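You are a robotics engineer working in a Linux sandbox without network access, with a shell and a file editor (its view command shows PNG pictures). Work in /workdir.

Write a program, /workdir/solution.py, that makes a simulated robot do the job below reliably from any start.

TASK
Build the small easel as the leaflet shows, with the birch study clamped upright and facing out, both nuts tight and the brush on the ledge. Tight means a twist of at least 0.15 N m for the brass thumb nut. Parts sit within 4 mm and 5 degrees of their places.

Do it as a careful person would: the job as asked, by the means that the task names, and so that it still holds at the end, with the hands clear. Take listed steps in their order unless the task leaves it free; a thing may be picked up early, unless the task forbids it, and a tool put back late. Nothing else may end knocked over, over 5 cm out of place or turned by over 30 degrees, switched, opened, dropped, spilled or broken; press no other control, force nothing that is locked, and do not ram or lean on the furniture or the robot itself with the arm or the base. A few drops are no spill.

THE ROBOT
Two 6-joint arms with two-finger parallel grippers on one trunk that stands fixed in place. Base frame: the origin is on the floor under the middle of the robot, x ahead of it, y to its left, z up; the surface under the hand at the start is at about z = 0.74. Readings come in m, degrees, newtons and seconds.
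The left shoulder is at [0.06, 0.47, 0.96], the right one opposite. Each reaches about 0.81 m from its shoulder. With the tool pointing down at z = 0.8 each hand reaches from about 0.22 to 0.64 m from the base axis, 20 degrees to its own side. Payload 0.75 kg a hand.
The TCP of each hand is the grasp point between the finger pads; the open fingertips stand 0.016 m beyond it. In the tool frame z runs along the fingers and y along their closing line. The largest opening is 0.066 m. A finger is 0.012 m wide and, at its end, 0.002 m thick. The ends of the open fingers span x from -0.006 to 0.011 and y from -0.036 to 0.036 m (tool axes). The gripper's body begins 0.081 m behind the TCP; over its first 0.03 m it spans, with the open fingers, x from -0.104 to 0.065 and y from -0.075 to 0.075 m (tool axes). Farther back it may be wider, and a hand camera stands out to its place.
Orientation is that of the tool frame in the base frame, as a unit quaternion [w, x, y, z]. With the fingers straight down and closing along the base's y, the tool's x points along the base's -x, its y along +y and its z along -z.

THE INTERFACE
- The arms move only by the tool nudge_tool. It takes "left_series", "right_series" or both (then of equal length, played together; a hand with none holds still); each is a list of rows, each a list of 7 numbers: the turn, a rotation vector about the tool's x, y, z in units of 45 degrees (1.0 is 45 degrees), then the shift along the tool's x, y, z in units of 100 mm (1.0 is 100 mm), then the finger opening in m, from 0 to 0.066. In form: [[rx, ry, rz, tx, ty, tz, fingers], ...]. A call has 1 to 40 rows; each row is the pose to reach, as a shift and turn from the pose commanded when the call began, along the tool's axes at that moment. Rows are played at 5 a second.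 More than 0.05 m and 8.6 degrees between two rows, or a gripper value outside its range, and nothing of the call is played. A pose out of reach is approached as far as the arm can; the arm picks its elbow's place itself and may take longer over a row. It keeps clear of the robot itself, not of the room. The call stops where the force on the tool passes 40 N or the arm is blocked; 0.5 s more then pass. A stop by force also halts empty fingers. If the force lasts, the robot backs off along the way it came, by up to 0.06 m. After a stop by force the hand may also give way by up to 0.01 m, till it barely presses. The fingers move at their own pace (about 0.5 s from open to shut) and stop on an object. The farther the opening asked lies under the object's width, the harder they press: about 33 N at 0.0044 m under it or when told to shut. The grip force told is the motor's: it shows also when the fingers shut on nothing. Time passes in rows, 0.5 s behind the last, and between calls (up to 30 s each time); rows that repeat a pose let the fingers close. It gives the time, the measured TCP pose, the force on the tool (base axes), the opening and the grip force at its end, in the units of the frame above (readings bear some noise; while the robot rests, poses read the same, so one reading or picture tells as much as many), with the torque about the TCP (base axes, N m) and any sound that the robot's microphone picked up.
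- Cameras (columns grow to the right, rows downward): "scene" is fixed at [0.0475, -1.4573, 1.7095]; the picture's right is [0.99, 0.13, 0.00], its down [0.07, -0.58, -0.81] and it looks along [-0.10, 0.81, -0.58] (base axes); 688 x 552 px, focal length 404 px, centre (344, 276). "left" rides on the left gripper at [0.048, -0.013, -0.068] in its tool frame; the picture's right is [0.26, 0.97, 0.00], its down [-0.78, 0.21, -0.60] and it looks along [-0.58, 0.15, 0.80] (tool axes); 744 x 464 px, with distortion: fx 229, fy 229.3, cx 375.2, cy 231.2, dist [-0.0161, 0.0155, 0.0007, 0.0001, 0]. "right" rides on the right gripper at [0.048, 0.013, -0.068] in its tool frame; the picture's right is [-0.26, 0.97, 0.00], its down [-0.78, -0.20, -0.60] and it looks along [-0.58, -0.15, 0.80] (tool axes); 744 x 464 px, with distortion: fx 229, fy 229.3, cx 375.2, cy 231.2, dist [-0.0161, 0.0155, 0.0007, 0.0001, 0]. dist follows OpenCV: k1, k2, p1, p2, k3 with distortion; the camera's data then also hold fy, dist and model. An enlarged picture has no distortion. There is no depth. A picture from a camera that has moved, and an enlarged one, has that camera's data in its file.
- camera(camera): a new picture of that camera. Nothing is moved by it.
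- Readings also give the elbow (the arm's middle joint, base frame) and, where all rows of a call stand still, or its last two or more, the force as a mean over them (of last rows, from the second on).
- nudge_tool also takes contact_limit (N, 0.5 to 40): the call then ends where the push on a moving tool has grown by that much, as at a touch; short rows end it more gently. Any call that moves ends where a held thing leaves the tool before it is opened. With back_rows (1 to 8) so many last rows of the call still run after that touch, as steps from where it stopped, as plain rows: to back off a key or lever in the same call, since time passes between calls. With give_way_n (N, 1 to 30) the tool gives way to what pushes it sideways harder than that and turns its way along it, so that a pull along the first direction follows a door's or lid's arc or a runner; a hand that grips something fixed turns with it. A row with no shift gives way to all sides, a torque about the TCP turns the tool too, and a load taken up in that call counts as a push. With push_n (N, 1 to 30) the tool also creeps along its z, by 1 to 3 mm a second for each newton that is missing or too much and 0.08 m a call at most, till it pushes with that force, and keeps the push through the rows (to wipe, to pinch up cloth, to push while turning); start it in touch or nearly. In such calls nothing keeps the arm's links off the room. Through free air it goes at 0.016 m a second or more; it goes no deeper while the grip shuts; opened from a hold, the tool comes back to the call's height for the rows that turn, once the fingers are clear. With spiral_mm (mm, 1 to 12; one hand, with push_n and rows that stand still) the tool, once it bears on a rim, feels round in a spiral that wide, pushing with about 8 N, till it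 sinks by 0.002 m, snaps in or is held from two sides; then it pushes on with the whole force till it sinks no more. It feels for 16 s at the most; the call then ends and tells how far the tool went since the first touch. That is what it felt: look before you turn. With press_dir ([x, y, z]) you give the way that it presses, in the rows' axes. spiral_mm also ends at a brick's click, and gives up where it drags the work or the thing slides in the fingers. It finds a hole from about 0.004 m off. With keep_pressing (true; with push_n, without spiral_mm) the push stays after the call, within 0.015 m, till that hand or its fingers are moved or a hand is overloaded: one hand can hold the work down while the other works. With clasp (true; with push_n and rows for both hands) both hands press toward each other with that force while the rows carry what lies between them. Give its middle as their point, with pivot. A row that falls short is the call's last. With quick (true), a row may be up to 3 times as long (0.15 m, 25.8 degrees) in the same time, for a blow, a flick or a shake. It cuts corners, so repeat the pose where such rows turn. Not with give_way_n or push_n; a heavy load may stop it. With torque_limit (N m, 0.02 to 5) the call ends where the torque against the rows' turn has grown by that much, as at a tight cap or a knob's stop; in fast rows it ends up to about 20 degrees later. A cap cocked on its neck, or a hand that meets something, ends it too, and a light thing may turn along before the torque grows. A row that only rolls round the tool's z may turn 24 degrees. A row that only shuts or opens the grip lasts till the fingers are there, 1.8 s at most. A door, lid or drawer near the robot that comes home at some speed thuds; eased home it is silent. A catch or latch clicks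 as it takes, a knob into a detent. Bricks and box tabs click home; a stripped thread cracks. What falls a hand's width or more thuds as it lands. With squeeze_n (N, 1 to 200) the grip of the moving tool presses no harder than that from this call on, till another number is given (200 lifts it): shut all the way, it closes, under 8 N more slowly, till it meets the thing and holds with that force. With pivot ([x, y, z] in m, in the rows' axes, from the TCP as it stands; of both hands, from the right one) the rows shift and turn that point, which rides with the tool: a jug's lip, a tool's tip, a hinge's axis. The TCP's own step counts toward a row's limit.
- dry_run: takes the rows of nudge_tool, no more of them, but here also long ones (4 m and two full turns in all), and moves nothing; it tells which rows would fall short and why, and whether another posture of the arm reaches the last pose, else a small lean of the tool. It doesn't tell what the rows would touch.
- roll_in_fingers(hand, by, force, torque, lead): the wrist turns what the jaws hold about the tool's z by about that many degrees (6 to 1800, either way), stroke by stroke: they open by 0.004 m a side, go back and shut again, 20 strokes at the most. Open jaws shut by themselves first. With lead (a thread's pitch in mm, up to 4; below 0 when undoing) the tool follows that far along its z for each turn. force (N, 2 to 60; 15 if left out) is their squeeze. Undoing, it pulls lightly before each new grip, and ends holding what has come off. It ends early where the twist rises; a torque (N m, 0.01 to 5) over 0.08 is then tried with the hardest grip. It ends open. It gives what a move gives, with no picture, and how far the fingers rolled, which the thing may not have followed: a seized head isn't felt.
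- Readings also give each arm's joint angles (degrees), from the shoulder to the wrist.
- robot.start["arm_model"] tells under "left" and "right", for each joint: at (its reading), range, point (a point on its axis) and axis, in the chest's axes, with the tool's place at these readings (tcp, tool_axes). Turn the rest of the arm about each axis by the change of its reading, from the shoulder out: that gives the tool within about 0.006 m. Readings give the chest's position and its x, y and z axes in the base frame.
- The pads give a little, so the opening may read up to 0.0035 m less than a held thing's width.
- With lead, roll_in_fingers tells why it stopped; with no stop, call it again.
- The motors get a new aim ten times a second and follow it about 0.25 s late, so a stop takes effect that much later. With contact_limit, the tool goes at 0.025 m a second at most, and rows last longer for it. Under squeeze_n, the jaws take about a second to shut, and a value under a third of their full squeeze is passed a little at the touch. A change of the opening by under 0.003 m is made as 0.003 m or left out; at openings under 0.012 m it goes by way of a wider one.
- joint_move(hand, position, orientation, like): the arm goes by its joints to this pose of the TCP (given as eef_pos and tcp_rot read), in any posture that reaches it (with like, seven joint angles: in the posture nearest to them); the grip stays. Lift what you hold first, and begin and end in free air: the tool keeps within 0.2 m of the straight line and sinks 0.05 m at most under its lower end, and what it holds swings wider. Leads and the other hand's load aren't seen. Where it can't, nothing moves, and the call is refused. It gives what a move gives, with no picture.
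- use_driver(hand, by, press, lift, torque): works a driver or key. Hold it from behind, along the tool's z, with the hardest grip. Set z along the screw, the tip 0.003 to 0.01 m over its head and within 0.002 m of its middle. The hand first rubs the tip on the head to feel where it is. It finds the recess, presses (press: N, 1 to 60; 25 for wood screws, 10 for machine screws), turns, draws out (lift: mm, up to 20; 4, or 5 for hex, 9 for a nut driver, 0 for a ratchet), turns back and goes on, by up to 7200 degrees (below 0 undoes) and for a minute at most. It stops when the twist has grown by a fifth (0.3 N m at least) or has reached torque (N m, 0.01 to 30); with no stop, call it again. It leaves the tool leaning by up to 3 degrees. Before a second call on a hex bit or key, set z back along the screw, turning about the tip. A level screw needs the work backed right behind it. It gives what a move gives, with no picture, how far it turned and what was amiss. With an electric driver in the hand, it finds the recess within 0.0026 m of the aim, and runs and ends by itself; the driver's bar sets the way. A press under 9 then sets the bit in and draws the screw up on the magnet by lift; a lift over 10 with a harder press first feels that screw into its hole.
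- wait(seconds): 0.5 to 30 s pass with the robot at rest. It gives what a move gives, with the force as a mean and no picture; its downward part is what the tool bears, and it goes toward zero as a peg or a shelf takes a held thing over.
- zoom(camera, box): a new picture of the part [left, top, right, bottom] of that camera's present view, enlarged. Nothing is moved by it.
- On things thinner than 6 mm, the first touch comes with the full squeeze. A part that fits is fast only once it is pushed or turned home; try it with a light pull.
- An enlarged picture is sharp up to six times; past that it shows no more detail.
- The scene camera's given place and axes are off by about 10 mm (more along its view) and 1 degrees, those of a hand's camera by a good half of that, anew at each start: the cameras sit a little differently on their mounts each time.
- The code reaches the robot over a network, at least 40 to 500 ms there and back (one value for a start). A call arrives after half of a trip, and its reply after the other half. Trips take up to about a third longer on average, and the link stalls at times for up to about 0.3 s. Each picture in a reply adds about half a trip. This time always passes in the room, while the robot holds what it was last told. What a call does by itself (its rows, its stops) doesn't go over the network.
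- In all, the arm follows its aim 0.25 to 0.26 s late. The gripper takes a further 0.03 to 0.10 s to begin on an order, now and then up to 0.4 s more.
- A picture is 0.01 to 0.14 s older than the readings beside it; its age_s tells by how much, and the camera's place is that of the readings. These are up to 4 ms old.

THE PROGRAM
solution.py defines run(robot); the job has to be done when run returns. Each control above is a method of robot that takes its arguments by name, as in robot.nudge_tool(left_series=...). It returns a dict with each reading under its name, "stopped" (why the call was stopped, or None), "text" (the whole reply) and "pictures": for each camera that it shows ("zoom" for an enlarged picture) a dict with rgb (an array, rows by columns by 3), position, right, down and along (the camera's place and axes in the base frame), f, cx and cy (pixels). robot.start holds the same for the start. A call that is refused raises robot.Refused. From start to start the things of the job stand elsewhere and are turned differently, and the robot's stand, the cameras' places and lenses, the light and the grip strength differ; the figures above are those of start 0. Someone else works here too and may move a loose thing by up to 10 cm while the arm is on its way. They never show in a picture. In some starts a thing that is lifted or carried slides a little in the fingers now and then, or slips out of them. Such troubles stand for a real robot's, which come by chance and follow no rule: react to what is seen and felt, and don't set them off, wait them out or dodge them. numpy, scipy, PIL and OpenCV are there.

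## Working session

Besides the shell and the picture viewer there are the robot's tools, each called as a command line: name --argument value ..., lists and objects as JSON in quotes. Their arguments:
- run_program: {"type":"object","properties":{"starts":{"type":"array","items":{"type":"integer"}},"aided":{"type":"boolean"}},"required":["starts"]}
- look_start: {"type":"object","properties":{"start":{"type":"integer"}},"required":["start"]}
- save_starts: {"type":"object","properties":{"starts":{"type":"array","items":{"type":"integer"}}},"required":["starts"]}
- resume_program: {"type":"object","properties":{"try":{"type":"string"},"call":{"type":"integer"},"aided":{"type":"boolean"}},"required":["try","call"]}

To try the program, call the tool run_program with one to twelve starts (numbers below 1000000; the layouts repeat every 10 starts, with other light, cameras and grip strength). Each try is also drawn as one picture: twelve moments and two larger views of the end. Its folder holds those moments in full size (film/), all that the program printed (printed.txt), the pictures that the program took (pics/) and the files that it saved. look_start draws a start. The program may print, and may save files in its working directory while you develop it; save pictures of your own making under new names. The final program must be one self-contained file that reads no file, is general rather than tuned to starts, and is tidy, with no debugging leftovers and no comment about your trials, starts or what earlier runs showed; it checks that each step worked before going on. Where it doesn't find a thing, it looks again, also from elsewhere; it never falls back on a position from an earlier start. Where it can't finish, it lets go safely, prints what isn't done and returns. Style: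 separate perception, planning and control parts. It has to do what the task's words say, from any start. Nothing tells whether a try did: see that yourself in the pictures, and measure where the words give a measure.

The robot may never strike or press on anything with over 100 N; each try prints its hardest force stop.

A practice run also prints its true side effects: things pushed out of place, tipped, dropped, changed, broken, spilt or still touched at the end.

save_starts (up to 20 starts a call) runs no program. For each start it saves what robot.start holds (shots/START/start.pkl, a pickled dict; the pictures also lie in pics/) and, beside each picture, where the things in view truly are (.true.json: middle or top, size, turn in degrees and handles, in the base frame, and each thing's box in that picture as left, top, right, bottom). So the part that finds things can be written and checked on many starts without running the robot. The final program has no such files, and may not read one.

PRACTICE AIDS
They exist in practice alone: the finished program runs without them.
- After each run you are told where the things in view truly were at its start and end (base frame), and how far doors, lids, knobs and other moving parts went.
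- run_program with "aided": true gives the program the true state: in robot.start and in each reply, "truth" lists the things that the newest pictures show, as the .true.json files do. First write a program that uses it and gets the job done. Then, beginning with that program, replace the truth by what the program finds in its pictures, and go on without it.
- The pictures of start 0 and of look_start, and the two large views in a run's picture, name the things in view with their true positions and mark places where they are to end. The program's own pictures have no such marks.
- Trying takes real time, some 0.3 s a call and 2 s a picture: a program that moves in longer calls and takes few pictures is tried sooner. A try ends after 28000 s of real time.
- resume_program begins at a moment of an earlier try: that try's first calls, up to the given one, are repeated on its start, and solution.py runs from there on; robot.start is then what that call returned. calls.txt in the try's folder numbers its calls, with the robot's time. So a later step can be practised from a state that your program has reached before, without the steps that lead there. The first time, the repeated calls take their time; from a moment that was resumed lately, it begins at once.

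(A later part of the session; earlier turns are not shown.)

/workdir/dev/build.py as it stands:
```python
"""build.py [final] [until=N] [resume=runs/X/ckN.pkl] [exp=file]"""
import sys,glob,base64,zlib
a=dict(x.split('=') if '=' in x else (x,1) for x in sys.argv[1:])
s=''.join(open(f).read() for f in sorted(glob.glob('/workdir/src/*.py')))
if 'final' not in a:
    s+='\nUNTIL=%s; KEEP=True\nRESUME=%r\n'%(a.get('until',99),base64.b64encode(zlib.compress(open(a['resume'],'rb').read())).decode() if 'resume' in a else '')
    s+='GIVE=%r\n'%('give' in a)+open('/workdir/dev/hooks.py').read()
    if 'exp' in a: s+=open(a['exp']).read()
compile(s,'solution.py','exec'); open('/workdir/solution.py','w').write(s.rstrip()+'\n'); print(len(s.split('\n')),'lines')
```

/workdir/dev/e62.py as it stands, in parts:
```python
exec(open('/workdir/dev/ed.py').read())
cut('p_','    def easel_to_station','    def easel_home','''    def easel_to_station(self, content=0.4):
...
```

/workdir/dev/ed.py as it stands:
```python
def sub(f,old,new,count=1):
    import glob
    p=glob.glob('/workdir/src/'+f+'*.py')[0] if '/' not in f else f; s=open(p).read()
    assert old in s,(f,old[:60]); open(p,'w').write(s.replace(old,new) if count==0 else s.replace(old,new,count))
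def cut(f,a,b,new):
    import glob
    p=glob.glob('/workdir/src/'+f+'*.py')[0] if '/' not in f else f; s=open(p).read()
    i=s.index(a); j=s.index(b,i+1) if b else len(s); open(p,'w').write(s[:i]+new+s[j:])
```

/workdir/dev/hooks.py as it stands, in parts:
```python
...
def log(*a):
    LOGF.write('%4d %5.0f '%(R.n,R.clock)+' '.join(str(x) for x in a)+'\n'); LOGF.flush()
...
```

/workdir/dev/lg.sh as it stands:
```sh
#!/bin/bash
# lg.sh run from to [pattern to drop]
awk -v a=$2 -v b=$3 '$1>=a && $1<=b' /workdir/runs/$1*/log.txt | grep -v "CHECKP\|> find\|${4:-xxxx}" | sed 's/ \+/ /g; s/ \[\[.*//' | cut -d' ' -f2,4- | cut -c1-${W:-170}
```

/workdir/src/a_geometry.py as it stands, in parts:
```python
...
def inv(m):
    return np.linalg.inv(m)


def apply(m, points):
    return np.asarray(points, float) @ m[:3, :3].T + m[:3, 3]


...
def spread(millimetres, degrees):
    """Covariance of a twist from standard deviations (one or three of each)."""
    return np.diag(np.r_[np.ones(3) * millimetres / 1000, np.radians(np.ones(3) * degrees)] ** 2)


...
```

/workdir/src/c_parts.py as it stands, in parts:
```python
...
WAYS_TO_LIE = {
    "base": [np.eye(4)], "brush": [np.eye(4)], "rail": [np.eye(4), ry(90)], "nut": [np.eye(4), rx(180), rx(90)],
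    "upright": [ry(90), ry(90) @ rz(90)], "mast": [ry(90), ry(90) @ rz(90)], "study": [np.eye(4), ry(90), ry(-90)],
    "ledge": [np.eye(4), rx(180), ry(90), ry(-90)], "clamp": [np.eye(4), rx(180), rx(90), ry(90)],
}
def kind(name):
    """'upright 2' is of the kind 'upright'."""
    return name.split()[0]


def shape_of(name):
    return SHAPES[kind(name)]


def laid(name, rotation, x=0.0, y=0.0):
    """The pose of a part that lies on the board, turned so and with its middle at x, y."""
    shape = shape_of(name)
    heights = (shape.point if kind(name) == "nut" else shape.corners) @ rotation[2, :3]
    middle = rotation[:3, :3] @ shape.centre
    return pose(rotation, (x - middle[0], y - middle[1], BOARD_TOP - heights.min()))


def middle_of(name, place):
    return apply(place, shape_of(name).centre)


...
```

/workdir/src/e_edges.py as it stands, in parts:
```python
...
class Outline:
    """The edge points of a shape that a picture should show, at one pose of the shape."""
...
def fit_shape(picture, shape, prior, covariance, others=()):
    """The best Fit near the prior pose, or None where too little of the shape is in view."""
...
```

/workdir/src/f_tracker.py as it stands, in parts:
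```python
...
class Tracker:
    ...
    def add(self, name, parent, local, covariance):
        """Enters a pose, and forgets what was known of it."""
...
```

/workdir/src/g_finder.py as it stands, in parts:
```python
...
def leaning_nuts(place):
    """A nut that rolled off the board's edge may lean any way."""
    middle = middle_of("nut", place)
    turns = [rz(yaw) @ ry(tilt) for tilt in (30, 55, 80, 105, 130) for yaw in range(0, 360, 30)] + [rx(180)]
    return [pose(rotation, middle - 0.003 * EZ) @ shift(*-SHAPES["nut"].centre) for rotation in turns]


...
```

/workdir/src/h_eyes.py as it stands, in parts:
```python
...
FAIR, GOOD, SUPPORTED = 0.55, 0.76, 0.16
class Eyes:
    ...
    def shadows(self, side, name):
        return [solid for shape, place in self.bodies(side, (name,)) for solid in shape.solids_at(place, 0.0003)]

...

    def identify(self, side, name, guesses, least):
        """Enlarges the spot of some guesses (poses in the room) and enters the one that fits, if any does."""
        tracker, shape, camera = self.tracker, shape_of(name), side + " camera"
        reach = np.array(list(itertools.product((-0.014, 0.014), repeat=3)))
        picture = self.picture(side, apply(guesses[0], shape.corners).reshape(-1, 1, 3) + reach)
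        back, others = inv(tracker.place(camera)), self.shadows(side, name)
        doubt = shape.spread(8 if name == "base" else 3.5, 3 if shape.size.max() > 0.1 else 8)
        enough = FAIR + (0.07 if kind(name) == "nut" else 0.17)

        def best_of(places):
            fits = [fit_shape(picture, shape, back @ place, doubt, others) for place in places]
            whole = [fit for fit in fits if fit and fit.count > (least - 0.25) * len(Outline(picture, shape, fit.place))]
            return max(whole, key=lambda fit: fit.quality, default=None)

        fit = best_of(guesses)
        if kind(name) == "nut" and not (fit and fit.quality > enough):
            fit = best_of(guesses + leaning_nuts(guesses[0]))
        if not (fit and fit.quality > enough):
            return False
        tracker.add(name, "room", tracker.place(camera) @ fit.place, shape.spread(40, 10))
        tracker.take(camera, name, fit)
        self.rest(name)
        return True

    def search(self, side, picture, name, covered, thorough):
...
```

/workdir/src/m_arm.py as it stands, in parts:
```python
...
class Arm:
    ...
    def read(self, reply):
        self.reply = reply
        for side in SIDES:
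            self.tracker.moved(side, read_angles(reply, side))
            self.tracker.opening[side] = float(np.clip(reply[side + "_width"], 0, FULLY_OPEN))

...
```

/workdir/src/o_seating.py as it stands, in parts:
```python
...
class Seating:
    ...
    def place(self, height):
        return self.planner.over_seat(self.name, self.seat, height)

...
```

```bash
cd /workdir; cat dev/hooks.py; cat dev/tools.py; cat dev/ed.py; W=170 dev/lg.sh 039_start102 0 60 | head -70
```

```text
# ---------------------------------------------------------------- DEV HOOKS
import pickle,time,base64,zlib,traceback,os
np.set_printoptions(precision=1,suppress=True,linewidth=200)
class Counting:
    def __init__(s,robot,n): s.robot,s.start,s.n,s.clock,s.truth=robot,robot.start,n,0,{}
    def __getattr__(s,name):
        f=getattr(s.robot,name)
        if name=='Refused': return f
        def call(**kw):
            s.n+=1; r=f(**kw); s.clock=r.get('clock',s.clock)
            if r.get('truth'): s.truth=r['truth']
            extra=[l for l in r['text'].split('\n') if not l.startswith(('left_','right_','chest','clock','right joints','left joints','stops so far','truth')) and name not in('zoom','camera')]
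            if extra: log('   !',name,' | '.join(extra)[:600])
            return r
        return call
R=None; LOGF=None; SHOTS=[]; CUR=[None]
def log(*a):
    LOGF.write('%4d %5.0f '%(R.n,R.clock)+' '.join(str(x) for x in a)+'\n'); LOGF.flush()
def short(v):
    if isinstance(v,np.ndarray): return str((v[:3,3]*1e3)) if v.shape==(4,4) else (str(v.round(3)) if v.size<4 else '..')
    if isinstance(v,Grasps): return 'pinch%s z%s y%s'%(apply(v.poses[0],PINCH)*1e3,v.poses[0][:3,2],v.poses[0][:3,1])
    if isinstance(v,Step): return '%s %.1f'%(v.action,v.cost)
    if isinstance(v,float): return '%.4f'%v
    if isinstance(v,(list,tuple)): return '['+','.join(short(x) for x in v[:4])+']'
    return str(v)[:40]
def trace(cls,name,after=None,before=True):
    f=getattr(cls,name)
    def g(self,*a,**k):
        if before: log('>',name,*map(short,a))
        r=f(self,*a,**k)
        if after: after(self,r,*a,**k)
        return r
    setattr(cls,name,g)
def flush_pic():
    if CUR[0] is None: return
    n,side,pic,items,state=CUR[0]; CUR[0]=None
    im=np.clip(pic.rgb,0,255).astype(np.uint8); raw=im.copy(); y=16
    for name,fit in items:
        for u,a in zip(fit.outline.pixels,fit.agree): cv2.circle(im,tuple(int(v) for v in np.rint(u*8)),9,(0,200,0) if a>.3 else (255,0,0),-1,cv2.LINE_AA,3)
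    cv2.putText(im,'%d %s '%(n,side)+' '.join('%s %.2f'%(a,f.quality) for a,f in items),(4,y),0,.5,(255,0,255),1,cv2.LINE_AA)
    cv2.imwrite('v%04d.jpg'%n,im[...,::-1],[1,85])
    if KEEP: pickle.dump((side,pic.f,pic.centre,pic.tint,state),open('v%04d.pkl'%n,'wb'))
    if items: log('    see',n,side,' '.join('%s %.2f/%d%s'%(a,f.quality,f.count,'/s%.2f'%f.support if f.support<.25 else '') for a,f in items))
def state_of(T): return pickle.dumps(T.__dict__)
def new_pic(eyes,pic,side,*a,**k): flush_pic(); CUR[0]=(R.n,side,pic,[],state_of(eyes.tracker))
trace(Eyes,'picture',new_pic,False)
def took(T,r,frame,name,fit):
    if CUR[0]: CUR[0][3].append((name,fit))
trace(Tracker,'take',took,False)
LAST=[None]
trace(Eyes,'fit',lambda e,f,*a,**k:LAST.__setitem__(0,f if LAST[0] is None or (f and f.quality>LAST[0].quality) else LAST[0]),False)
def measured(eyes,ok,side,pic,name,*a,**k):
    if ok is not None and not ok and CUR[0] and not(name=='study' and eyes.tracker.parent[name]==side): CUR[0][3].append(('BAD-'+name,LAST[0]))
    LAST[0]=None
trace(Eyes,'measure',measured,False)
for n in ('look','survey','calibrate'): trace(Eyes,n,lambda *a,**k:flush_pic(),False)
def followed(arm,ok,path,pace,free=True,**k):
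    T=arm.tracker; goal=T.linkage(arm.side).tool(path[-1])@T.local[arm.side]; e=(arm.tool()-goal)[:3,3]*1e3
    log('    move',arm.side,'%.0fmm'%(1e3*np.linalg.norm(ARM.tool(path[-1])[:3,3]-ARM.tool(path[0])[:3,3])),'' if free else 'contact','' if ok else 'STOPPED','err',e,'%.1fdeg'%apart(goal,arm.tool())[1],'F',np.array(arm.reply[arm.side+'_ft_force']),'w %.1f'%(1e3*T.opening[arm.side]))
trace(Arm,'follow',followed,False)
trace(Arm,'grip',lambda a,r,o:log('    grip',a.side,'%.1f -> %.1f'%(o*1e3,r*1e3),a.reply[a.side+'_finger_force']),False)
trace(Arm,'resume')
trace(Dragging,'inspect',lambda d,r,*a,**k:log('  * drag',d.name,d.tracker.local[d.name][:3,3]*1e3,'yaw %.1f wrist %.1f'%(heading(d.tracker.local[d.name]),d.wrist()[2]),'friction %.1f'%d.friction,'study',(d.tracker.local['study'][:3,3]*1e3),turn_of(inv(SOCKETS)@d.tracker.local['study'])),False)
for n in ('park','find','visit','reach_for','let_go','hand_over','lay','watch'): trace(Handling,n)
def inspected(s,r,*a,**k):
    T=s.tracker; g=to_twist(inv(T.local[s.name])) 
    log('  * %s offs'%s.name,(s.offsets()*1e3).ravel(),'turn',turn_of(inv(s.place(0))@T.place(s.name)),'doubt %.2f'%(1e3*s.doubt()),'pinch',apply(inv(T.local[s.name]),PINCH)*1e3,'z',(inv(T.local[s.name])[:3,2]*57.3))
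trace(Seating,'inspect',inspected,False)
for n in ('line_up','lower'): trace(Seating,n)
trace(Screwing,'sweep',lambda s,r,*a,**k:log('  * twist %.3f idle %.3f roll %.0f small %d'%(s.twist(),np.median(s.idle),s.roll(),s.small_steps)),False)
trace(Screwing,'inspect',lambda s,r,*a,**k:log('  * nut height %.2f'%(1e3*s.height()),apply(inv(s.axis())@s.arm.tool(),NUT_PINCH)*1e3),False)
trace(Planner,'grasp_along',lambda p,r,name,places:log('PLAN drag',name,len(places),short(r) if r else None,places[-1][:3,3]*1e3),False)
for n in ('first_step','next_step'): trace(Planner,n,lambda p,r,name,*a,**k:log('PLAN',name,short(r) if r else None,r and p.tracker.linkage(r[0]).solve(r[2].place@r[1].poses[0]).round()),False)
def report(job):
    T=job.tracker
    for n in T.children('base'):
        k=FITTINGS_OF[kind(n)]; e=min((inv(SOCKETS@s@a)@T.local[n] for s in k.seats for a in k.alike),key=lambda m:apart(m,np.eye(4))[0]+1e-4*apart(m,np.eye(4))[1])
        log('  = ',n,e[:3,3]*1e3,turn_of(e))
def save(job):
    d={'n':R.n,'T':job.tracker.__dict__,'tint':job.eyes.tint,'lens':{s:(l.f,l.centre,l.size) for s,l in job.eyes.lens.items()},
       'arms':{s:dict(command=a.command,direction=a.direction,fingers=a.fingers,lag=a.lag.__dict__,reply={k:v for k,v in a.reply.items() if k not in('pictures','arm_model')}) for s,a in job.arms.items()},
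       'job':{k:v for k,v in job.__dict__.items() if k not in('robot','tracker','arms','eyes','planner','seat')},'step':STEP[0]}
    pickle.dump(d,open('ck%04d.pkl'%R.n,'wb')); log('CHECKPOINT',R.n)
STEP=[0]
_advance=Job.advance
def advance(job,*a,**k): save(job); return _advance(job,*a,**k)
Job.advance=advance
_drag=Job.drag
def drag(job,*a,**k): save(job); return _drag(job,*a,**k)
Job.drag=drag
_init=Trouble.__init__
def tinit(s,*a): log('TROUBLE',*a); _init(s,*a)
Trouble.__init__=tinit
def run(robot):
    global R,LOGF
    LOGF=open('log.txt','w'); t0=time.time()
    if RESUME:
        d=pickle.loads(zlib.decompress(base64.b64decode(RESUME))); R=Counting(robot,d['n'])
        R.start=dict(d['arms']['left']['reply'],pictures={s:dict(f=l[0],cx=l[1][0]+.5,cy=l[1][1]+.5,rgb=np.zeros((l[2][1],l[2][0],3))) for s,l in d['lens'].items()}); R.start['chest position']=[0,0,.96]
        job=Job(R); job.tracker.__dict__.update(d['T']); job.eyes.tint=d['tint']; job.__dict__.update(d['job'])
        for s,a in d['arms'].items(): job.arms[s].lag.__dict__.update(a.pop('lag')); job.arms[s].__dict__.update(a)
        first=d['step']
    else: R=Counting(robot,0); job=Job(R); first=0
    try:
        if 'experiment' in globals(): experiment(job)
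        else:
            for k,step in enumerate(job.steps()):
                if k>=UNTIL: break
                if k>=first: STEP[0]=k; log('STEP',k); save(job); step(); report(job)
            STEP[0]=k+(k<UNTIL)
    except Trouble as t:
        print('Not done:',t); save(job)
        if GIVE: job.give_up()
    except Exception: log(traceback.format_exc()); print(traceback.format_exc()[-900:])
    flush_pic(); save(job)
    T=job.tracker
    for n in T.parts(): log('END',n,T.parent[n],middle_of(n,T.place(n))*1e3,'%.1f'%heading(T.place(n)@(ry(-90) if kind(n) in('mast','upright') else np.eye(4))))
    print('calls',R.n,'clock',R.clock,'real %.0f'%(time.time()-t0),'cpu %.0f'%time.process_time())
np.set_printoptions(precision=2,suppress=True,linewidth=170)
U=np.array([1e3,1e3,1e3,57.3,57.3,57.3])
def overlay(pic,items,name=None):
    im=np.clip(pic.rgb,0,255).astype(np.uint8)
    for o,ag in items:
        for k,u in enumerate(o.pixels):
            c=(0,0,255) if ag is None else ((0,200,0) if ag[k]>.3 else (255,0,0))
            cv2.circle(im,tuple(int(v) for v in np.rint(u*8)),8,c,-1,cv2.LINE_AA,3)
    if name: cv2.putText(im,name,(5,18),0,.55,(255,0,255),2)
    return im
def sheet(ims,fn,n=3,scale=1):
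    while len(ims)%n: ims=ims+[ims[0]*0]
    h=max(i.shape[0] for i in ims); w=max(i.shape[1] for i in ims)
    ims=[np.pad(i,((0,h-i.shape[0]),(0,w-i.shape[1]),(0,0))) for i in ims]
    W=np.vstack([np.hstack(ims[k:k+n]) for k in range(0,len(ims),n)])
    cv2.imwrite(fn,cv2.resize(W,None,fx=scale,fy=scale,interpolation=cv2.INTER_AREA)[...,::-1])
def campose(p):
    u,_,v=np.linalg.svd(np.c_[p['right'],p['down'],p['along']]); return pose(u@v,p['position'])
def drawblocks(im,pic,poses,halves,col=(255,255,0)):
    S=np.array(list(itertools.product((-1,1),repeat=3)))
    for M,h in zip(poses,halves):
        P=apply(M,S*h); u=pic.project(P)
        for a in range(8):
            for b in (1,2,4):
                if a<a^b and P[a,2]>.01 and P[a^b,2]>.01: cv2.line(im,tuple(int(v) for v in u[a]),tuple(int(v) for v in u[a^b]),col,1,cv2.LINE_AA)
def logpics(run,tag): return [e for e in pickle.load(open(f'/workdir/runs/{run}/log.pkl','rb')) if e[0]=='pic' and e[2] in tag]
def loadview(run,n):
    d=glob.glob('/workdir/runs/'+run+'*')[0]; side,f,c,tint,st=pickle.load(open(d+'/v%04d.pkl'%n,'rb'))
    T=Tracker([0,0,.96]); T.__dict__.update(pickle.loads(st))
    js=sorted(glob.glob(d+'/pics/*_zoom.json')); vs=[int(x[-8:-4]) for x in sorted(glob.glob(d+'/v*.pkl'))]; k=vs.index(n)-len(vs)
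    js.sort(key=lambda p:int(os.path.basename(p).split('_')[0]))
    pic=Picture(dict(f=f,cx=c[0]+.5,cy=c[1]+.5,rgb=cv2.imread(js[k][:-4]+'png')[...,::-1]),tint)
    return side,pic,T
def offline_eyes(T,pic):
    E=Eyes.__new__(Eyes); E.tracker=T; E.tint={s:pic.tint.copy() for s in SIDES}; E.picture=lambda *a,**k:pic; return E
def loadck(run,n):
    d=pickle.load(open(glob.glob('/workdir/runs/'+run+'*')[0]+'/ck%04d.pkl'%n,'rb')); T=Tracker([0,0,.96]); T.__dict__.update(d['T']); return T
def sub(f,old,new,count=1):
    import glob
    p=glob.glob('/workdir/src/'+f+'*.py')[0] if '/' not in f else f; s=open(p).read()
    assert old in s,(f,old[:60]); open(p,'w').write(s.replace(old,new) if count==0 else s.replace(old,new,count))
def cut(f,a,b,new):
    import glob
    p=glob.glob('/workdir/src/'+f+'*.py')[0] if '/' not in f else f; s=open(p).read()
    i=s.index(a); j=s.index(b,i+1) if b else len(s); open(p,'w').write(s[:i]+new+s[j:])
0 STEP 0
2 grip left 30.0 -> 30.0 0.1
3 see 3 left left 0.98/182
4 grip left 66.0 -> 66.0 0.1
5 see 5 left left 0.99/161
7 grip right 30.0 -> 30.0 0.1
8 see 8 right right 0.91/182
9 grip right 66.0 -> 66.0 0.1
10 see 10 right right 0.97/164
13 see 13 right base 0.84/827 base 0.89/277 board 0.70/237/s0.04
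14 move right 144mm err [ 0.1 0.5 -1.5] 0.1deg F [-3.7 -3.6 -2.4] w 66.0
16 see 15 right base 0.91/309 board 0.70/217
17 see 16 right study 0.97/403
18 see 17 right ledge 0.88/465
19 see 18 right upright 1 0.98/397
20 see 19 right upright 2 0.98/384
21 see 20 right clamp 0.83/301
21 see 21 right nut 1 0.89/103
22 move left 223mm err [ 0.5 0.2 -0.3] 0.3deg F [-5.2 3.3 -0.5] w 66.0
24 see 23 left base 0.86/360 board 0.98/254 ledge 0.86/131 upright 1 0.92/91 upright 2 0.84/49
25 see 24 left mast 0.76/412/s0.00
26 see 25 left rail 0.97/472
27 see 26 left brush 0.94/136
27 see 27 left nut 2 0.80/94
27 STEP 1
27 STEP 2
27 > visit nut 2
27 > watch left [0.7 0.3 0.8] [nut 2]
28 move left 298mm err [0.6 0.4 1.4] 0.1deg F [-0.4 -1. 1.4] w 66.0
29 see 29 left nut 2 0.70/93
29 PLAN nut 2 None None
29 > visit nut 2
29 > watch left [0.7 0.3 0.7] [nut 2]
30 move left 22mm err [-1.1 -0.7 0.5] 0.2deg F [-5.9 1.2 0.7] w 66.0
31 see 31 left nut 2 0.83/135
31 TROUBLE there is no way to handle the nut 2
32 see 32 left base 0.66/24
32 PLAN nut 2 [left,pinch[ 0.1 0. 12.2] z[0.9 0.3 0.1] y[ 0.3 -0.9 0. ],lay 2.0] [ -59. 56. 57. 14. 49. -148.]
32 > reach_for left nut 2 pinch[ 0.1 0. 12.2] z[0.9 0.3 0.1] y[ 0.3 -0.9 0. ]
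33 grip left 37.2 -> 37.0 0.0
35 move left 51mm err [-1.4 0.8 -1.9] 0.3deg F [-1.5 0.7 1.1] w 37.0
35 grip left 37.2 -> 37.0 0.0
36 see 36 left nut 2 0.79/138
37 move left 29mm err [0.1 0.7 1. ] 0.3deg F [-5.6 3.1 0.7] w 37.0
38 see 38 left nut 2 0.87/141
39 move left 21mm err [-1.2 -1. -0.6] 0.3deg F [-5.9 1.6 1.3] w 37.0
40 move left 2mm err [-0.9 -0.9 -1.3] 0.2deg F [-6.7 2.5 1.7] w 37.0
41 move left 2mm err [-0.5 -1. -1. ] 0.2deg F [-6.3 2.2 1.6] w 37.0
42 move left 2mm err [ 0.1 -1.2 0.9] 0.3deg F [-1.5 -0.2 -1.1] w 37.0
43 grip left 0.0 -> 23.3 30.3
44 move left 55mm err [ 1.8 -0.5 1.3] 0.2deg F [ 3.4 -2. -2.3] w 23.3
45 see 45 left nut 2 0.89/106
45 PLAN nut 2 [left,pinch[-1.1 -0.5 13.1] z[0.9 0.3 0.1] y[ 0.3 -0.9 0. ],lay 0.5] [-17. 56. 54. -10. 73. -37.]
45 > lay left nut 2 lay 0.5
47 move left 93mm err [ 2.9 -1.6 5.5] 0.9deg F [ 6.8 -1.3 -1.9] w 23.3
48 see 48 left board 0.98/89 nut 2 0.92/47
49 move left 48mm err [-0.7 0.5 -0.9] 0.4deg F [-1.7 0.4 0.2] w 23.3
50 see 50 left nut 2 0.90/106
51 move left 14mm contact err [-0.1 0.9 4.4] 0.2deg F [ 1.3 0.3 11.1] w 23.3
51 > let_go left
53 grip left 36.3 -> 36.2 0.0
54 move left 50mm contact err [ 1.8 -0.3 1.5] 0.4deg F [ 3.8 -1.7 -2.1] w 36.2
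55 see 55 left nut 2 0.76/138
55 PLAN nut 2 [left,pinch[-0.7 -0.1 9.3] z[ 0.8 0.1 -0.6] y[-0.2 1. 0. ],lay 1.6] [ -59. 50. 85. 36. 86. -148.]
55 > reach_for left nut 2 pinch[-0.7 -0.1 9.3] z[ 0.8 0.1 -0.6] y[-0.2 1. 0. ]
57 move left 54mm err [-0. 0.2 -0.2] 0.3deg F [ 3.5 -2.9 -1.8] w 36.2
58 grip left 37.2 -> 36.2 0.0
59 see 59 left nut 2 0.87/140
60 move left 29mm err [-0.9 -0.2 0.1] 0.3deg F [-2.3 2.1 1.9] w 36.2
```

```bash
cd /workdir; cat > dev/t66.py <<'E'
import glob,re,collections
out=collections.defaultdict(list)
for d in sorted(glob.glob('runs/03*_start*')):
    try: L=open(d+'/log.txt').read().split('\n')
    except: continue
    if not L[0].endswith('STEP 0'): continue
    seen=set()
    for l in L:
        if ' see ' not in l: continue
        for m in re.finditer(r'(?<!BAD-)\b(base|study|ledge|upright \d|mast|rail|clamp|brush|nut \d) ([\d.]+)/(\d+)(/s([\d.]+))?',l):
            if m.group(1) not in seen:
                seen.add(m.group(1))
                if m.group(5): out[m.group(1).split()[0]].append((float(m.group(5)),float(m.group(2)),d[5:]))
for k,v in out.items(): print(k,sorted(v))
E
python dev/t66.py
```

```text
mast [(0.0, 0.76, '031_start45'), (0.0, 0.76, '039_start102'), (0.01, 0.73, '036_start80'), (0.01, 0.76, '034_start72'), (0.02, 0.74, '031_start42'), (0.02, 0.77, '031_start44')]
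nut [(0.24, 0.74, '032_start54')]
```

```bash
cd /workdir; cat > /tmp/e.py <<'E'
exec(open('/workdir/dev/ed.py').read())
cut('h_','    def identify(','        if not (fit and fit.quality > enough):\n            return False','''    def identify(self, side, name, guesses, least):
        """Enlarges the spot of some guesses (poses in the room) and enters the one that fits, if any does. A fit must fix the part
        every way, lengthwise too. An upturned nut gets some credit, as its hub stands out little against its disc."""
        tracker, shape, camera = self.tracker, shape_of(name), side + " camera"
        reach = np.array(list(itertools.product((-0.014, 0.014), repeat=3)))
        picture = self.picture(side, apply(guesses[0], shape.corners).reshape(-1, 1, 3) + reach)
        back, others, nut = inv(tracker.place(camera)), self.shadows(side, name), kind(name) == "nut"
        doubt = shape.spread(8 if name == "base" else 3.5, 3 if shape.size.max() > 0.1 else 8)
        enough = FAIR + (0.07 if nut else 0.17)

        def merit(fit):
            return fit.quality + 0.07 * (nut and (tracker.place(camera) @ fit.place)[2, 2] < -0.9)

        def best_of(places):
            fits = [fit_shape(picture, shape, back @ place, doubt, others) for place in places]
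            whole = [fit for fit in fits if fit and fit.count > (least - 0.25) * len(Outline(picture, shape, fit.place))]
            return max((fit for fit in whole if fit.support > 0.1), key=merit, default=None)

        if nut:
            guesses = guesses + [laid(name, way, *middle_of(name, guesses[0])[:2]) for way in WAYS_TO_LIE["nut"][:2]]
        fit = best_of(guesses)
        if nut and not (fit and merit(fit) > enough):
            fit = best_of(guesses + leaning_nuts(guesses[0]))
''')
sub('h_','        if not (fit and fit.quality > enough):\n            return False','        if not (fit and merit(fit) > enough):\n            return False')
E
python /tmp/e.py; grep -n "WAYS_TO_LIE" src/*.py | head; sed -n '/^WAYS_TO_LIE/,/^$/p' src/c_parts.py; sed -n '/^def laid/,/^$/p' src/c_parts.py; python dev/lint.py; python dev/build.py give until=2
```

```text
src/c_parts.py:96:WAYS_TO_LIE = {
src/g_finder.py:55:        for corners in apply(laid(part, rz(yaw) @ WAYS_TO_LIE[part][way]), coloured):
src/g_finder.py:67:    for number, way in enumerate(WAYS_TO_LIE[part][:ways]):
src/h_eyes.py:177:            guesses = guesses + [laid(name, way, *middle_of(name, guesses[0])[:2]) for way in WAYS_TO_LIE["nut"][:2]]
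src/k_planner.py:239:        return self.lay_for(side, name, grasps, takers, self.spots(name, WAYS_TO_LIE[kind(name)][0]))
src/k_planner.py:243:        usual, takers = WAYS_TO_LIE[kind(name)][0], {}
src/k_planner.py:255:        spots = self.spots(name, WAYS_TO_LIE[kind(name)][0])
src/k_planner.py:258:        sample = self.from_above(name, laid(name, WAYS_TO_LIE[kind(name)][0]))
src/k_planner.py:264:        usual, *others = WAYS_TO_LIE[kind(name)]
src/k_planner.py:271:        grasps_above = self.from_above(name, laid(name, WAYS_TO_LIE[kind(name)][0]), 400)
WAYS_TO_LIE = {
    "base": [np.eye(4)], "brush": [np.eye(4)], "rail": [np.eye(4), ry(90)], "nut": [np.eye(4), rx(180), rx(90)],
    "upright": [ry(90), ry(90) @ rz(90)], "mast": [ry(90), ry(90) @ rz(90)], "study": [np.eye(4), ry(90), ry(-90)],
    "ledge": [np.eye(4), rx(180), ry(90), ry(-90)], "clamp": [np.eye(4), rx(180), rx(90), ry(90)],
}

def laid(name, rotation, x=0.0, y=0.0):
    """The pose of a part that lies on the board, turned so and with its middle at x, y."""
    shape = shape_of(name)
    heights = (shape.point if kind(name) == "nut" else shape.corners) @ rotation[2, :3]
    middle = rotation[:3, :3] @ shape.centre
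    return pose(rotation, (x - middle[0], y - middle[1], BOARD_TOP - heights.min()))

lines 2916 longest 146
3040 lines
```

```bash
cd /workdir; cat > /tmp/e.py <<'E'
exec(open('/workdir/dev/ed.py').read())
sub('h_','        if nut and not (fit and merit(fit) > enough):','        if nut and not (fit and fit.quality > enough):')
E
python /tmp/e.py; python dev/lint.py; python dev/build.py give until=1
```

```text
lines 2916 longest 146
3040 lines
```

run_program --starts '[102,80,72,42,44,45]'

```text
start 102: the program ran to its end; ended at 38 s after 30 calls; force stops 0; side effects: none; picture: runs/040_start102/film.png
truly, at the start (base frame, m): easel upright middle [0.475, 0.101, 0.759], turned -92.0 degrees; easel upright middle [0.485, 0.159, 0.759], turned -88.0 degrees; easel mast middle [0.465, 0.207, 0.759], turned -89.0 degrees; easel ledge middle [0.352, -0.338, 0.761], turned -102.0 degrees; birch study middle [0.625, -0.325, 0.813], turned -90.0 degrees; easel clamp block middle [0.493, -0.419, 0.763], turned -13.0 degrees; easel head rail middle [0.46, 0.262, 0.758], turned -1.0 degrees; sable brush middle [0.345, -0.07, 0.765], turned -94.0 degrees; brass thumb nut middle [0.372, 0.046, 0.759], turned -84.0 degrees; brass thumb nut middle [0.673, 0.243, 0.752], turned 85.0 degrees; easel base middle [0.508, -0.07, 0.774], turned -90.0 degrees; easel work board middle [0.49, -0.07, 0.759], turned -90.0 degrees; folded painting t-shirt middle [0.47, 0.466, 0.771], turned -89.0 degrees; folded painting t-shirt middle [0.48, 0.47, 0.75], turned -91.0 degrees
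truly, at the end (base frame, m): easel upright middle [0.475, 0.101, 0.759], turned -92.0 degrees; easel upright middle [0.485, 0.159, 0.759], turned -88.0 degrees; easel mast middle [0.465, 0.207, 0.759], turned -89.0 degrees; easel ledge middle [0.352, -0.338, 0.761], turned -102.0 degrees; birch study middle [0.625, -0.325, 0.813], turned -90.0 degrees; easel clamp block middle [0.493, -0.419, 0.763], turned -13.0 degrees; easel head rail middle [0.46, 0.262, 0.758], turned -1.0 degrees; sable brush middle [0.345, -0.07, 0.765], turned -94.0 degrees; brass thumb nut middle [0.372, 0.046, 0.759], turned -84.0 degrees; brass thumb nut middle [0.673, 0.243, 0.752], turned 85.0 degrees; easel base middle [0.508, -0.07, 0.774], turned -90.0 degrees; easel work board middle [0.49, -0.07, 0.759], turned -90.0 degrees; folded painting t-shirt middle [0.47, 0.466, 0.771], turned -89.0 degrees; folded painting t-shirt middle [0.48, 0.47, 0.75], turned -91.0 degrees
calls 30 clock 36.9 real 57 cpu 12

start 80: the program ran to its end; ended at 38 s after 29 calls; force stops 0; side effects: none; picture: runs/040_start80/film.png
truly, at the start (base frame, m): easel upright middle [0.475, 0.051, 0.759], turned -92.0 degrees; easel upright middle [0.485, 0.109, 0.759], turned -88.0 degrees; easel mast middle [0.465, 0.157, 0.759], turned -89.0 degrees; easel ledge middle [0.463, -0.33, 0.761], turned -179.0 degrees; birch study middle [0.625, -0.375, 0.813], turned -90.0 degrees; easel clamp block middle [0.565, -0.442, 0.763], turned 113.0 degrees; easel head rail middle [0.46, 0.212, 0.758], turned -1.0 degrees; sable brush middle [0.345, -0.12, 0.765], turned -112.0 degrees; brass thumb nut middle [0.629, 0.217, 0.759], turned -128.0 degrees; brass thumb nut middle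 [0.621, 0.068, 0.759], turned -179.0 degrees; easel base middle [0.507, -0.12, 0.774], turned -90.0 degrees; easel work board middle [0.49, -0.12, 0.759], turned -90.0 degrees; folded painting t-shirt middle [0.47, 0.415, 0.771], turned -89.0 degrees
truly, at the end (base frame, m): easel upright middle [0.475, 0.051, 0.759], turned -92.0 degrees; easel upright middle [0.485, 0.109, 0.759], turned -88.0 degrees; easel mast middle [0.465, 0.157, 0.759], turned -89.0 degrees; easel ledge middle [0.463, -0.33, 0.761], turned -179.0 degrees; birch study middle [0.625, -0.375, 0.813], turned -90.0 degrees; easel clamp block middle [0.565, -0.442, 0.763], turned 113.0 degrees; easel head rail middle [0.46, 0.212, 0.758], turned -1.0 degrees; sable brush middle [0.345, -0.12, 0.765], turned -112.0 degrees; brass thumb nut middle [0.629, 0.217, 0.759], turned -128.0 degrees; brass thumb nut middle [0.621, 0.068, 0.759], turned -179.0 degrees; easel base middle [0.507, -0.12, 0.774], turned -90.0 degrees; folded painting t-shirt middle [0.47, 0.415, 0.771], turned -89.0 degrees; easel work board middle [0.49, -0.12, 0.759], turned -90.0 degrees; folded painting t-shirt middle [0.48, 0.419, 0.75], turned -91.0 degrees
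calls 29 clock 37.0 real 49 cpu 9

start 72: the program ran to its end; ended at 36 s after 32 calls; force stops 0; side effects: none; picture: runs/040_start72/film.png
truly, at the start (base frame, m): easel upright middle [0.475, 0.101, 0.759], turned -92.0 degrees; easel upright middle [0.485, 0.159, 0.759], turned -88.0 degrees; easel mast middle [0.465, 0.207, 0.759], turned -89.0 degrees; easel ledge middle [0.352, -0.338, 0.761], turned -102.0 degrees; birch study middle [0.625, -0.325, 0.813], turned -90.0 degrees; easel clamp block middle [0.493, -0.419, 0.763], turned -13.0 degrees; easel head rail middle [0.46, 0.262, 0.758], turned -1.0 degrees; sable brush middle [0.345, -0.07, 0.765], turned -94.0 degrees; brass thumb nut middle [0.372, 0.046, 0.759], turned -84.0 degrees; brass thumb nut middle [0.673, 0.243, 0.752], turned 85.0 degrees; easel base middle [0.508, -0.07, 0.774], turned -90.0 degrees; easel work board middle [0.49, -0.07, 0.759], turned -90.0 degrees; folded painting t-shirt middle [0.47, 0.466, 0.771], turned -89.0 degrees; folded painting t-shirt middle [0.48, 0.47, 0.75], turned -91.0 degrees
truly, at the end (base frame, m): easel upright middle [0.475, 0.101, 0.759], turned -92.0 degrees; easel upright middle [0.485, 0.159, 0.759], turned -88.0 degrees; easel mast middle [0.465, 0.207, 0.759], turned -89.0 degrees; easel ledge middle [0.352, -0.338, 0.761], turned -102.0 degrees; birch study middle [0.625, -0.325, 0.813], turned -90.0 degrees; easel clamp block middle [0.493, -0.419, 0.763], turned -13.0 degrees; easel head rail middle [0.46, 0.262, 0.758], turned -1.0 degrees; sable brush middle [0.345, -0.07, 0.765], turned -94.0 degrees; brass thumb nut middle [0.372, 0.046, 0.759], turned -84.0 degrees; brass thumb nut middle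 [0.673, 0.243, 0.752], turned 85.0 degrees; easel base middle [0.508, -0.07, 0.774], turned -90.0 degrees; easel work board middle [0.49, -0.07, 0.759], turned -90.0 degrees; folded painting t-shirt middle [0.47, 0.466, 0.771], turned -89.0 degrees; folded painting t-shirt middle [0.48, 0.47, 0.75], turned -91.0 degrees; easel leaflet middle [0.886, -0.048, 0.873], turned -101.0 degrees; blue ringed brush middle [0.67, -0.512, 0.761], turned -90.0 degrees
calls 32 clock 35.7 real 61 cpu 17

start 42: the program ran to its end; ended at 41 s after 31 calls; force stops 0; side effects: none; picture: runs/040_start42/film.png
truly, at the start (base frame, m): easel upright middle [0.475, 0.101, 0.759], turned -92.0 degrees; easel upright middle [0.485, 0.159, 0.759], turned -88.0 degrees; easel mast middle [0.465, 0.207, 0.759], turned -89.0 degrees; easel ledge middle [0.352, -0.338, 0.761], turned -102.0 degrees; birch study middle [0.625, -0.325, 0.813], turned -90.0 degrees; easel clamp block middle [0.493, -0.419, 0.763], turned -13.0 degrees; easel head rail middle [0.46, 0.262, 0.758], turned -1.0 degrees; sable brush middle [0.345, -0.07, 0.765], turned -94.0 degrees; brass thumb nut middle [0.372, 0.046, 0.759], turned -84.0 degrees; brass thumb nut middle [0.673, 0.243, 0.752], turned 85.0 degrees; easel base middle [0.507, -0.07, 0.774], turned -90.0 degrees; easel work board middle [0.49, -0.07, 0.759], turned -90.0 degrees
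truly, at the end (base frame, m): easel upright middle [0.475, 0.101, 0.759], turned -92.0 degrees; easel upright middle [0.485, 0.159, 0.759], turned -88.0 degrees; easel mast middle [0.465, 0.207, 0.759], turned -89.0 degrees; easel ledge middle [0.352, -0.338, 0.761], turned -102.0 degrees; birch study middle [0.625, -0.325, 0.813], turned -90.0 degrees; easel clamp block middle [0.493, -0.419, 0.763], turned -13.0 degrees; easel head rail middle [0.46, 0.262, 0.758], turned -1.0 degrees; sable brush middle [0.345, -0.07, 0.765], turned -94.0 degrees; brass thumb nut middle [0.372, 0.046, 0.759], turned -84.0 degrees; brass thumb nut middle [0.673, 0.243, 0.752], turned 85.0 degrees; easel base middle [0.507, -0.07, 0.774], turned -90.0 degrees; easel work board middle [0.49, -0.07, 0.759], turned -90.0 degrees; folded painting t-shirt middle [0.47, 0.465, 0.771], turned -89.0 degrees; folded painting t-shirt middle [0.48, 0.469, 0.75], turned -91.0 degrees
calls 31 clock 39.4 real 62 cpu 12

start 44: the program ran to its end; ended at 41 s after 30 calls; force stops 0; side effects: none; picture: runs/040_start44/film.png
truly, at the start (base frame, m): easel upright middle [0.475, 0.151, 0.759], turned -92.0 degrees; easel upright middle [0.485, 0.209, 0.759], turned -88.0 degrees; easel mast middle [0.465, 0.257, 0.759], turned -89.0 degrees; easel ledge middle [0.337, -0.31, 0.761], turned -93.0 degrees; birch study middle [0.625, -0.275, 0.813], turned -90.0 degrees; easel clamp block middle [0.572, -0.311, 0.763], turned 15.0 degrees; easel head rail middle [0.443, 0.327, 0.758], turned 178.0 degrees; sable brush middle [0.345, -0.02, 0.765], turned -106.0 degrees; brass thumb nut middle [0.634, 0.204, 0.759], turned -67.0 degrees; brass thumb nut middle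 [0.661, 0.132, 0.759], turned 148.0 degrees; easel base middle [0.508, -0.02, 0.774], turned -90.0 degrees; easel work board middle [0.49, -0.02, 0.759], turned -90.0 degrees; folded painting t-shirt middle [0.47, 0.516, 0.771], turned -89.0 degrees; folded painting t-shirt middle [0.48, 0.52, 0.75], turned -91.0 degrees
truly, at the end (base frame, m): easel upright middle [0.475, 0.151, 0.759], turned -92.0 degrees; easel upright middle [0.485, 0.209, 0.759], turned -88.0 degrees; easel mast middle [0.465, 0.257, 0.759], turned -89.0 degrees; easel ledge middle [0.337, -0.31, 0.761], turned -93.0 degrees; birch study middle [0.625, -0.275, 0.813], turned -90.0 degrees; easel clamp block middle [0.572, -0.311, 0.763], turned 15.0 degrees; easel head rail middle [0.443, 0.327, 0.758], turned 178.0 degrees; sable brush middle [0.345, -0.02, 0.765], turned -106.0 degrees; brass thumb nut middle [0.634, 0.204, 0.759], turned -67.0 degrees; brass thumb nut middle [0.661, 0.132, 0.759], turned 148.0 degrees; easel base middle [0.508, -0.02, 0.774], turned -90.0 degrees; easel work board middle [0.49, -0.02, 0.759], turned -90.0 degrees; folded painting t-shirt middle [0.47, 0.516, 0.771], turned -89.0 degrees; folded painting t-shirt middle [0.48, 0.52, 0.75], turned -91.0 degrees
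calls 30 clock 38.9 real 54 cpu 8

start 45: the program ran to its end; ended at 45 s after 32 calls; force stops 0; side effects: none; picture: runs/040_start45/film.png
truly, at the start (base frame, m): easel upright middle [0.425, 0.051, 0.759], turned -92.0 degrees; easel upright middle [0.435, 0.109, 0.759], turned -88.0 degrees; easel mast middle [0.415, 0.157, 0.759], turned -89.0 degrees; easel ledge middle [0.405, -0.334, 0.761], turned 1.0 degrees; birch study middle [0.575, -0.375, 0.813], turned -90.0 degrees; easel clamp block middle [0.339, -0.421, 0.763], turned 13.0 degrees; easel head rail middle [0.476, 0.202, 0.758], turned 178.0 degrees; sable brush middle [0.295, -0.12, 0.765], turned -104.0 degrees; brass thumb nut middle [0.582, 0.014, 0.759], turned 165.0 degrees; brass thumb nut middle [0.325, 0.214, 0.759], turned 86.0 degrees; easel base middle [0.457, -0.12, 0.774], turned -90.0 degrees; easel work board middle [0.44, -0.12, 0.759], turned -90.0 degrees; folded painting t-shirt middle [0.42, 0.415, 0.771], turned -89.0 degrees; folded painting t-shirt middle [0.43, 0.419, 0.75], turned -91.0 degrees
truly, at the end (base frame, m): easel upright middle [0.425, 0.051, 0.759], turned -92.0 degrees; easel upright middle [0.435, 0.109, 0.759], turned -88.0 degrees; easel mast middle [0.415, 0.157, 0.759], turned -89.0 degrees; easel ledge middle [0.405, -0.334, 0.761], turned 1.0 degrees; birch study middle [0.575, -0.375, 0.813], turned -90.0 degrees; easel clamp block middle [0.339, -0.421, 0.763], turned 13.0 degrees; easel head rail middle [0.476, 0.202, 0.758], turned 178.0 degrees; sable brush middle [0.295, -0.12, 0.765], turned -104.0 degrees; brass thumb nut middle [0.582, 0.014, 0.759], turned 165.0 degrees; brass thumb nut middle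 [0.325, 0.214, 0.759], turned 86.0 degrees; easel base middle [0.457, -0.12, 0.774], turned -90.0 degrees; easel work board middle [0.44, -0.12, 0.759], turned -90.0 degrees; folded painting t-shirt middle [0.42, 0.415, 0.771], turned -89.0 degrees; folded painting t-shirt middle [0.43, 0.419, 0.75], turned -91.0 degrees
calls 32 clock 43.6 real 64 cpu 15
```

```bash
cd /workdir; for s in 102 80 72 42 44 45; do echo $s; grep -E "mast|END nut" runs/040_start$s/log.txt | cut -c1-150; done
```

```text
102
  13     8 > find [base,study,ledge,mast]
  30    37     see 30 left mast 0.77/284
  30    37 END nut 1 room [373.9  54.9 759. ] 0.3
  30    37 END nut 2 room [673.1 253.5 755.6] 21.3
  30    37 END mast room [465.7 216.9 759.1] 1.6
80
  13     9 > find [base,study,ledge,mast]
  25    31     see 24 left mast 1.00/168
  29    37     see 28 right base 0.87/258 board 0.91/163 study 0.86/182 ledge 0.71/299 upright 1 0.96/101 upright 2 0.99/111 clamp 0.82/61 nut 1 0.71/
  29    37 END nut 1 room [625.8  76.8 758.1] 16.4
  29    37 END mast room [467.6 162.1 759. ] 1.4
  29    37 END nut 2 room [631.8 223.1 759. ] -1.1
72
  13     6 > find [base,study,ledge,mast]
  28    27     see 27 left mast 0.93/340
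  32    36     see 31 right base 0.77/286 board 0.85/209 ledge 0.84/135 upright 1 0.97/117 upright 2 0.99/117 clamp 0.82/52 brush 0.72/20 nut 1 0.72/1
  32    36 END nut 1 room [372.4  55.2 759. ] 0.4
  32    36 END mast room [464.3 217.7 759. ] -178.5
  32    36 END nut 2 room [671.2 255.6 753.2] -1.5
42
  13     8 > find [base,study,ledge,mast]
  31    39     see 30 left mast 0.89/247
  31    39 END nut 1 room [372.5  54.7 759. ] -0.2
  31    39 END mast room [464.2 217.8 759. ] 1.8
  31    39 END nut 2 room [671.3 256.1 754.5] -5.2
44
  13     9 > find [base,study,ledge,mast]
  30    39     see 30 left mast 1.00/168
  30    39 END nut 1 room [632.6 202.9 759. ] 1.7
  30    39 END nut 2 room [663.7 130.2 758.6] 5.1
  30    39 END mast room [464.5 256.1 759. ] 0.9
45
  13     8 > find [base,study,ledge,mast]
  26    30     see 25 right mast 0.99/511
  32    44 END nut 1 room [576.9  11.7 759. ] -1.9
  32    44 END mast room [409.4 154.8 759.1] -179.1
  32    44 END nut 2 room [319.1 211.6 759.1] 1.5
```

```bash
cd /workdir; cp -r src backup/src_15; python dev/build.py give; df -h /workdir | tail -1; du -sh runs
```

```text
3040 lines
/dev/vda        252G   20G   62G  25% /
19G	runs
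```

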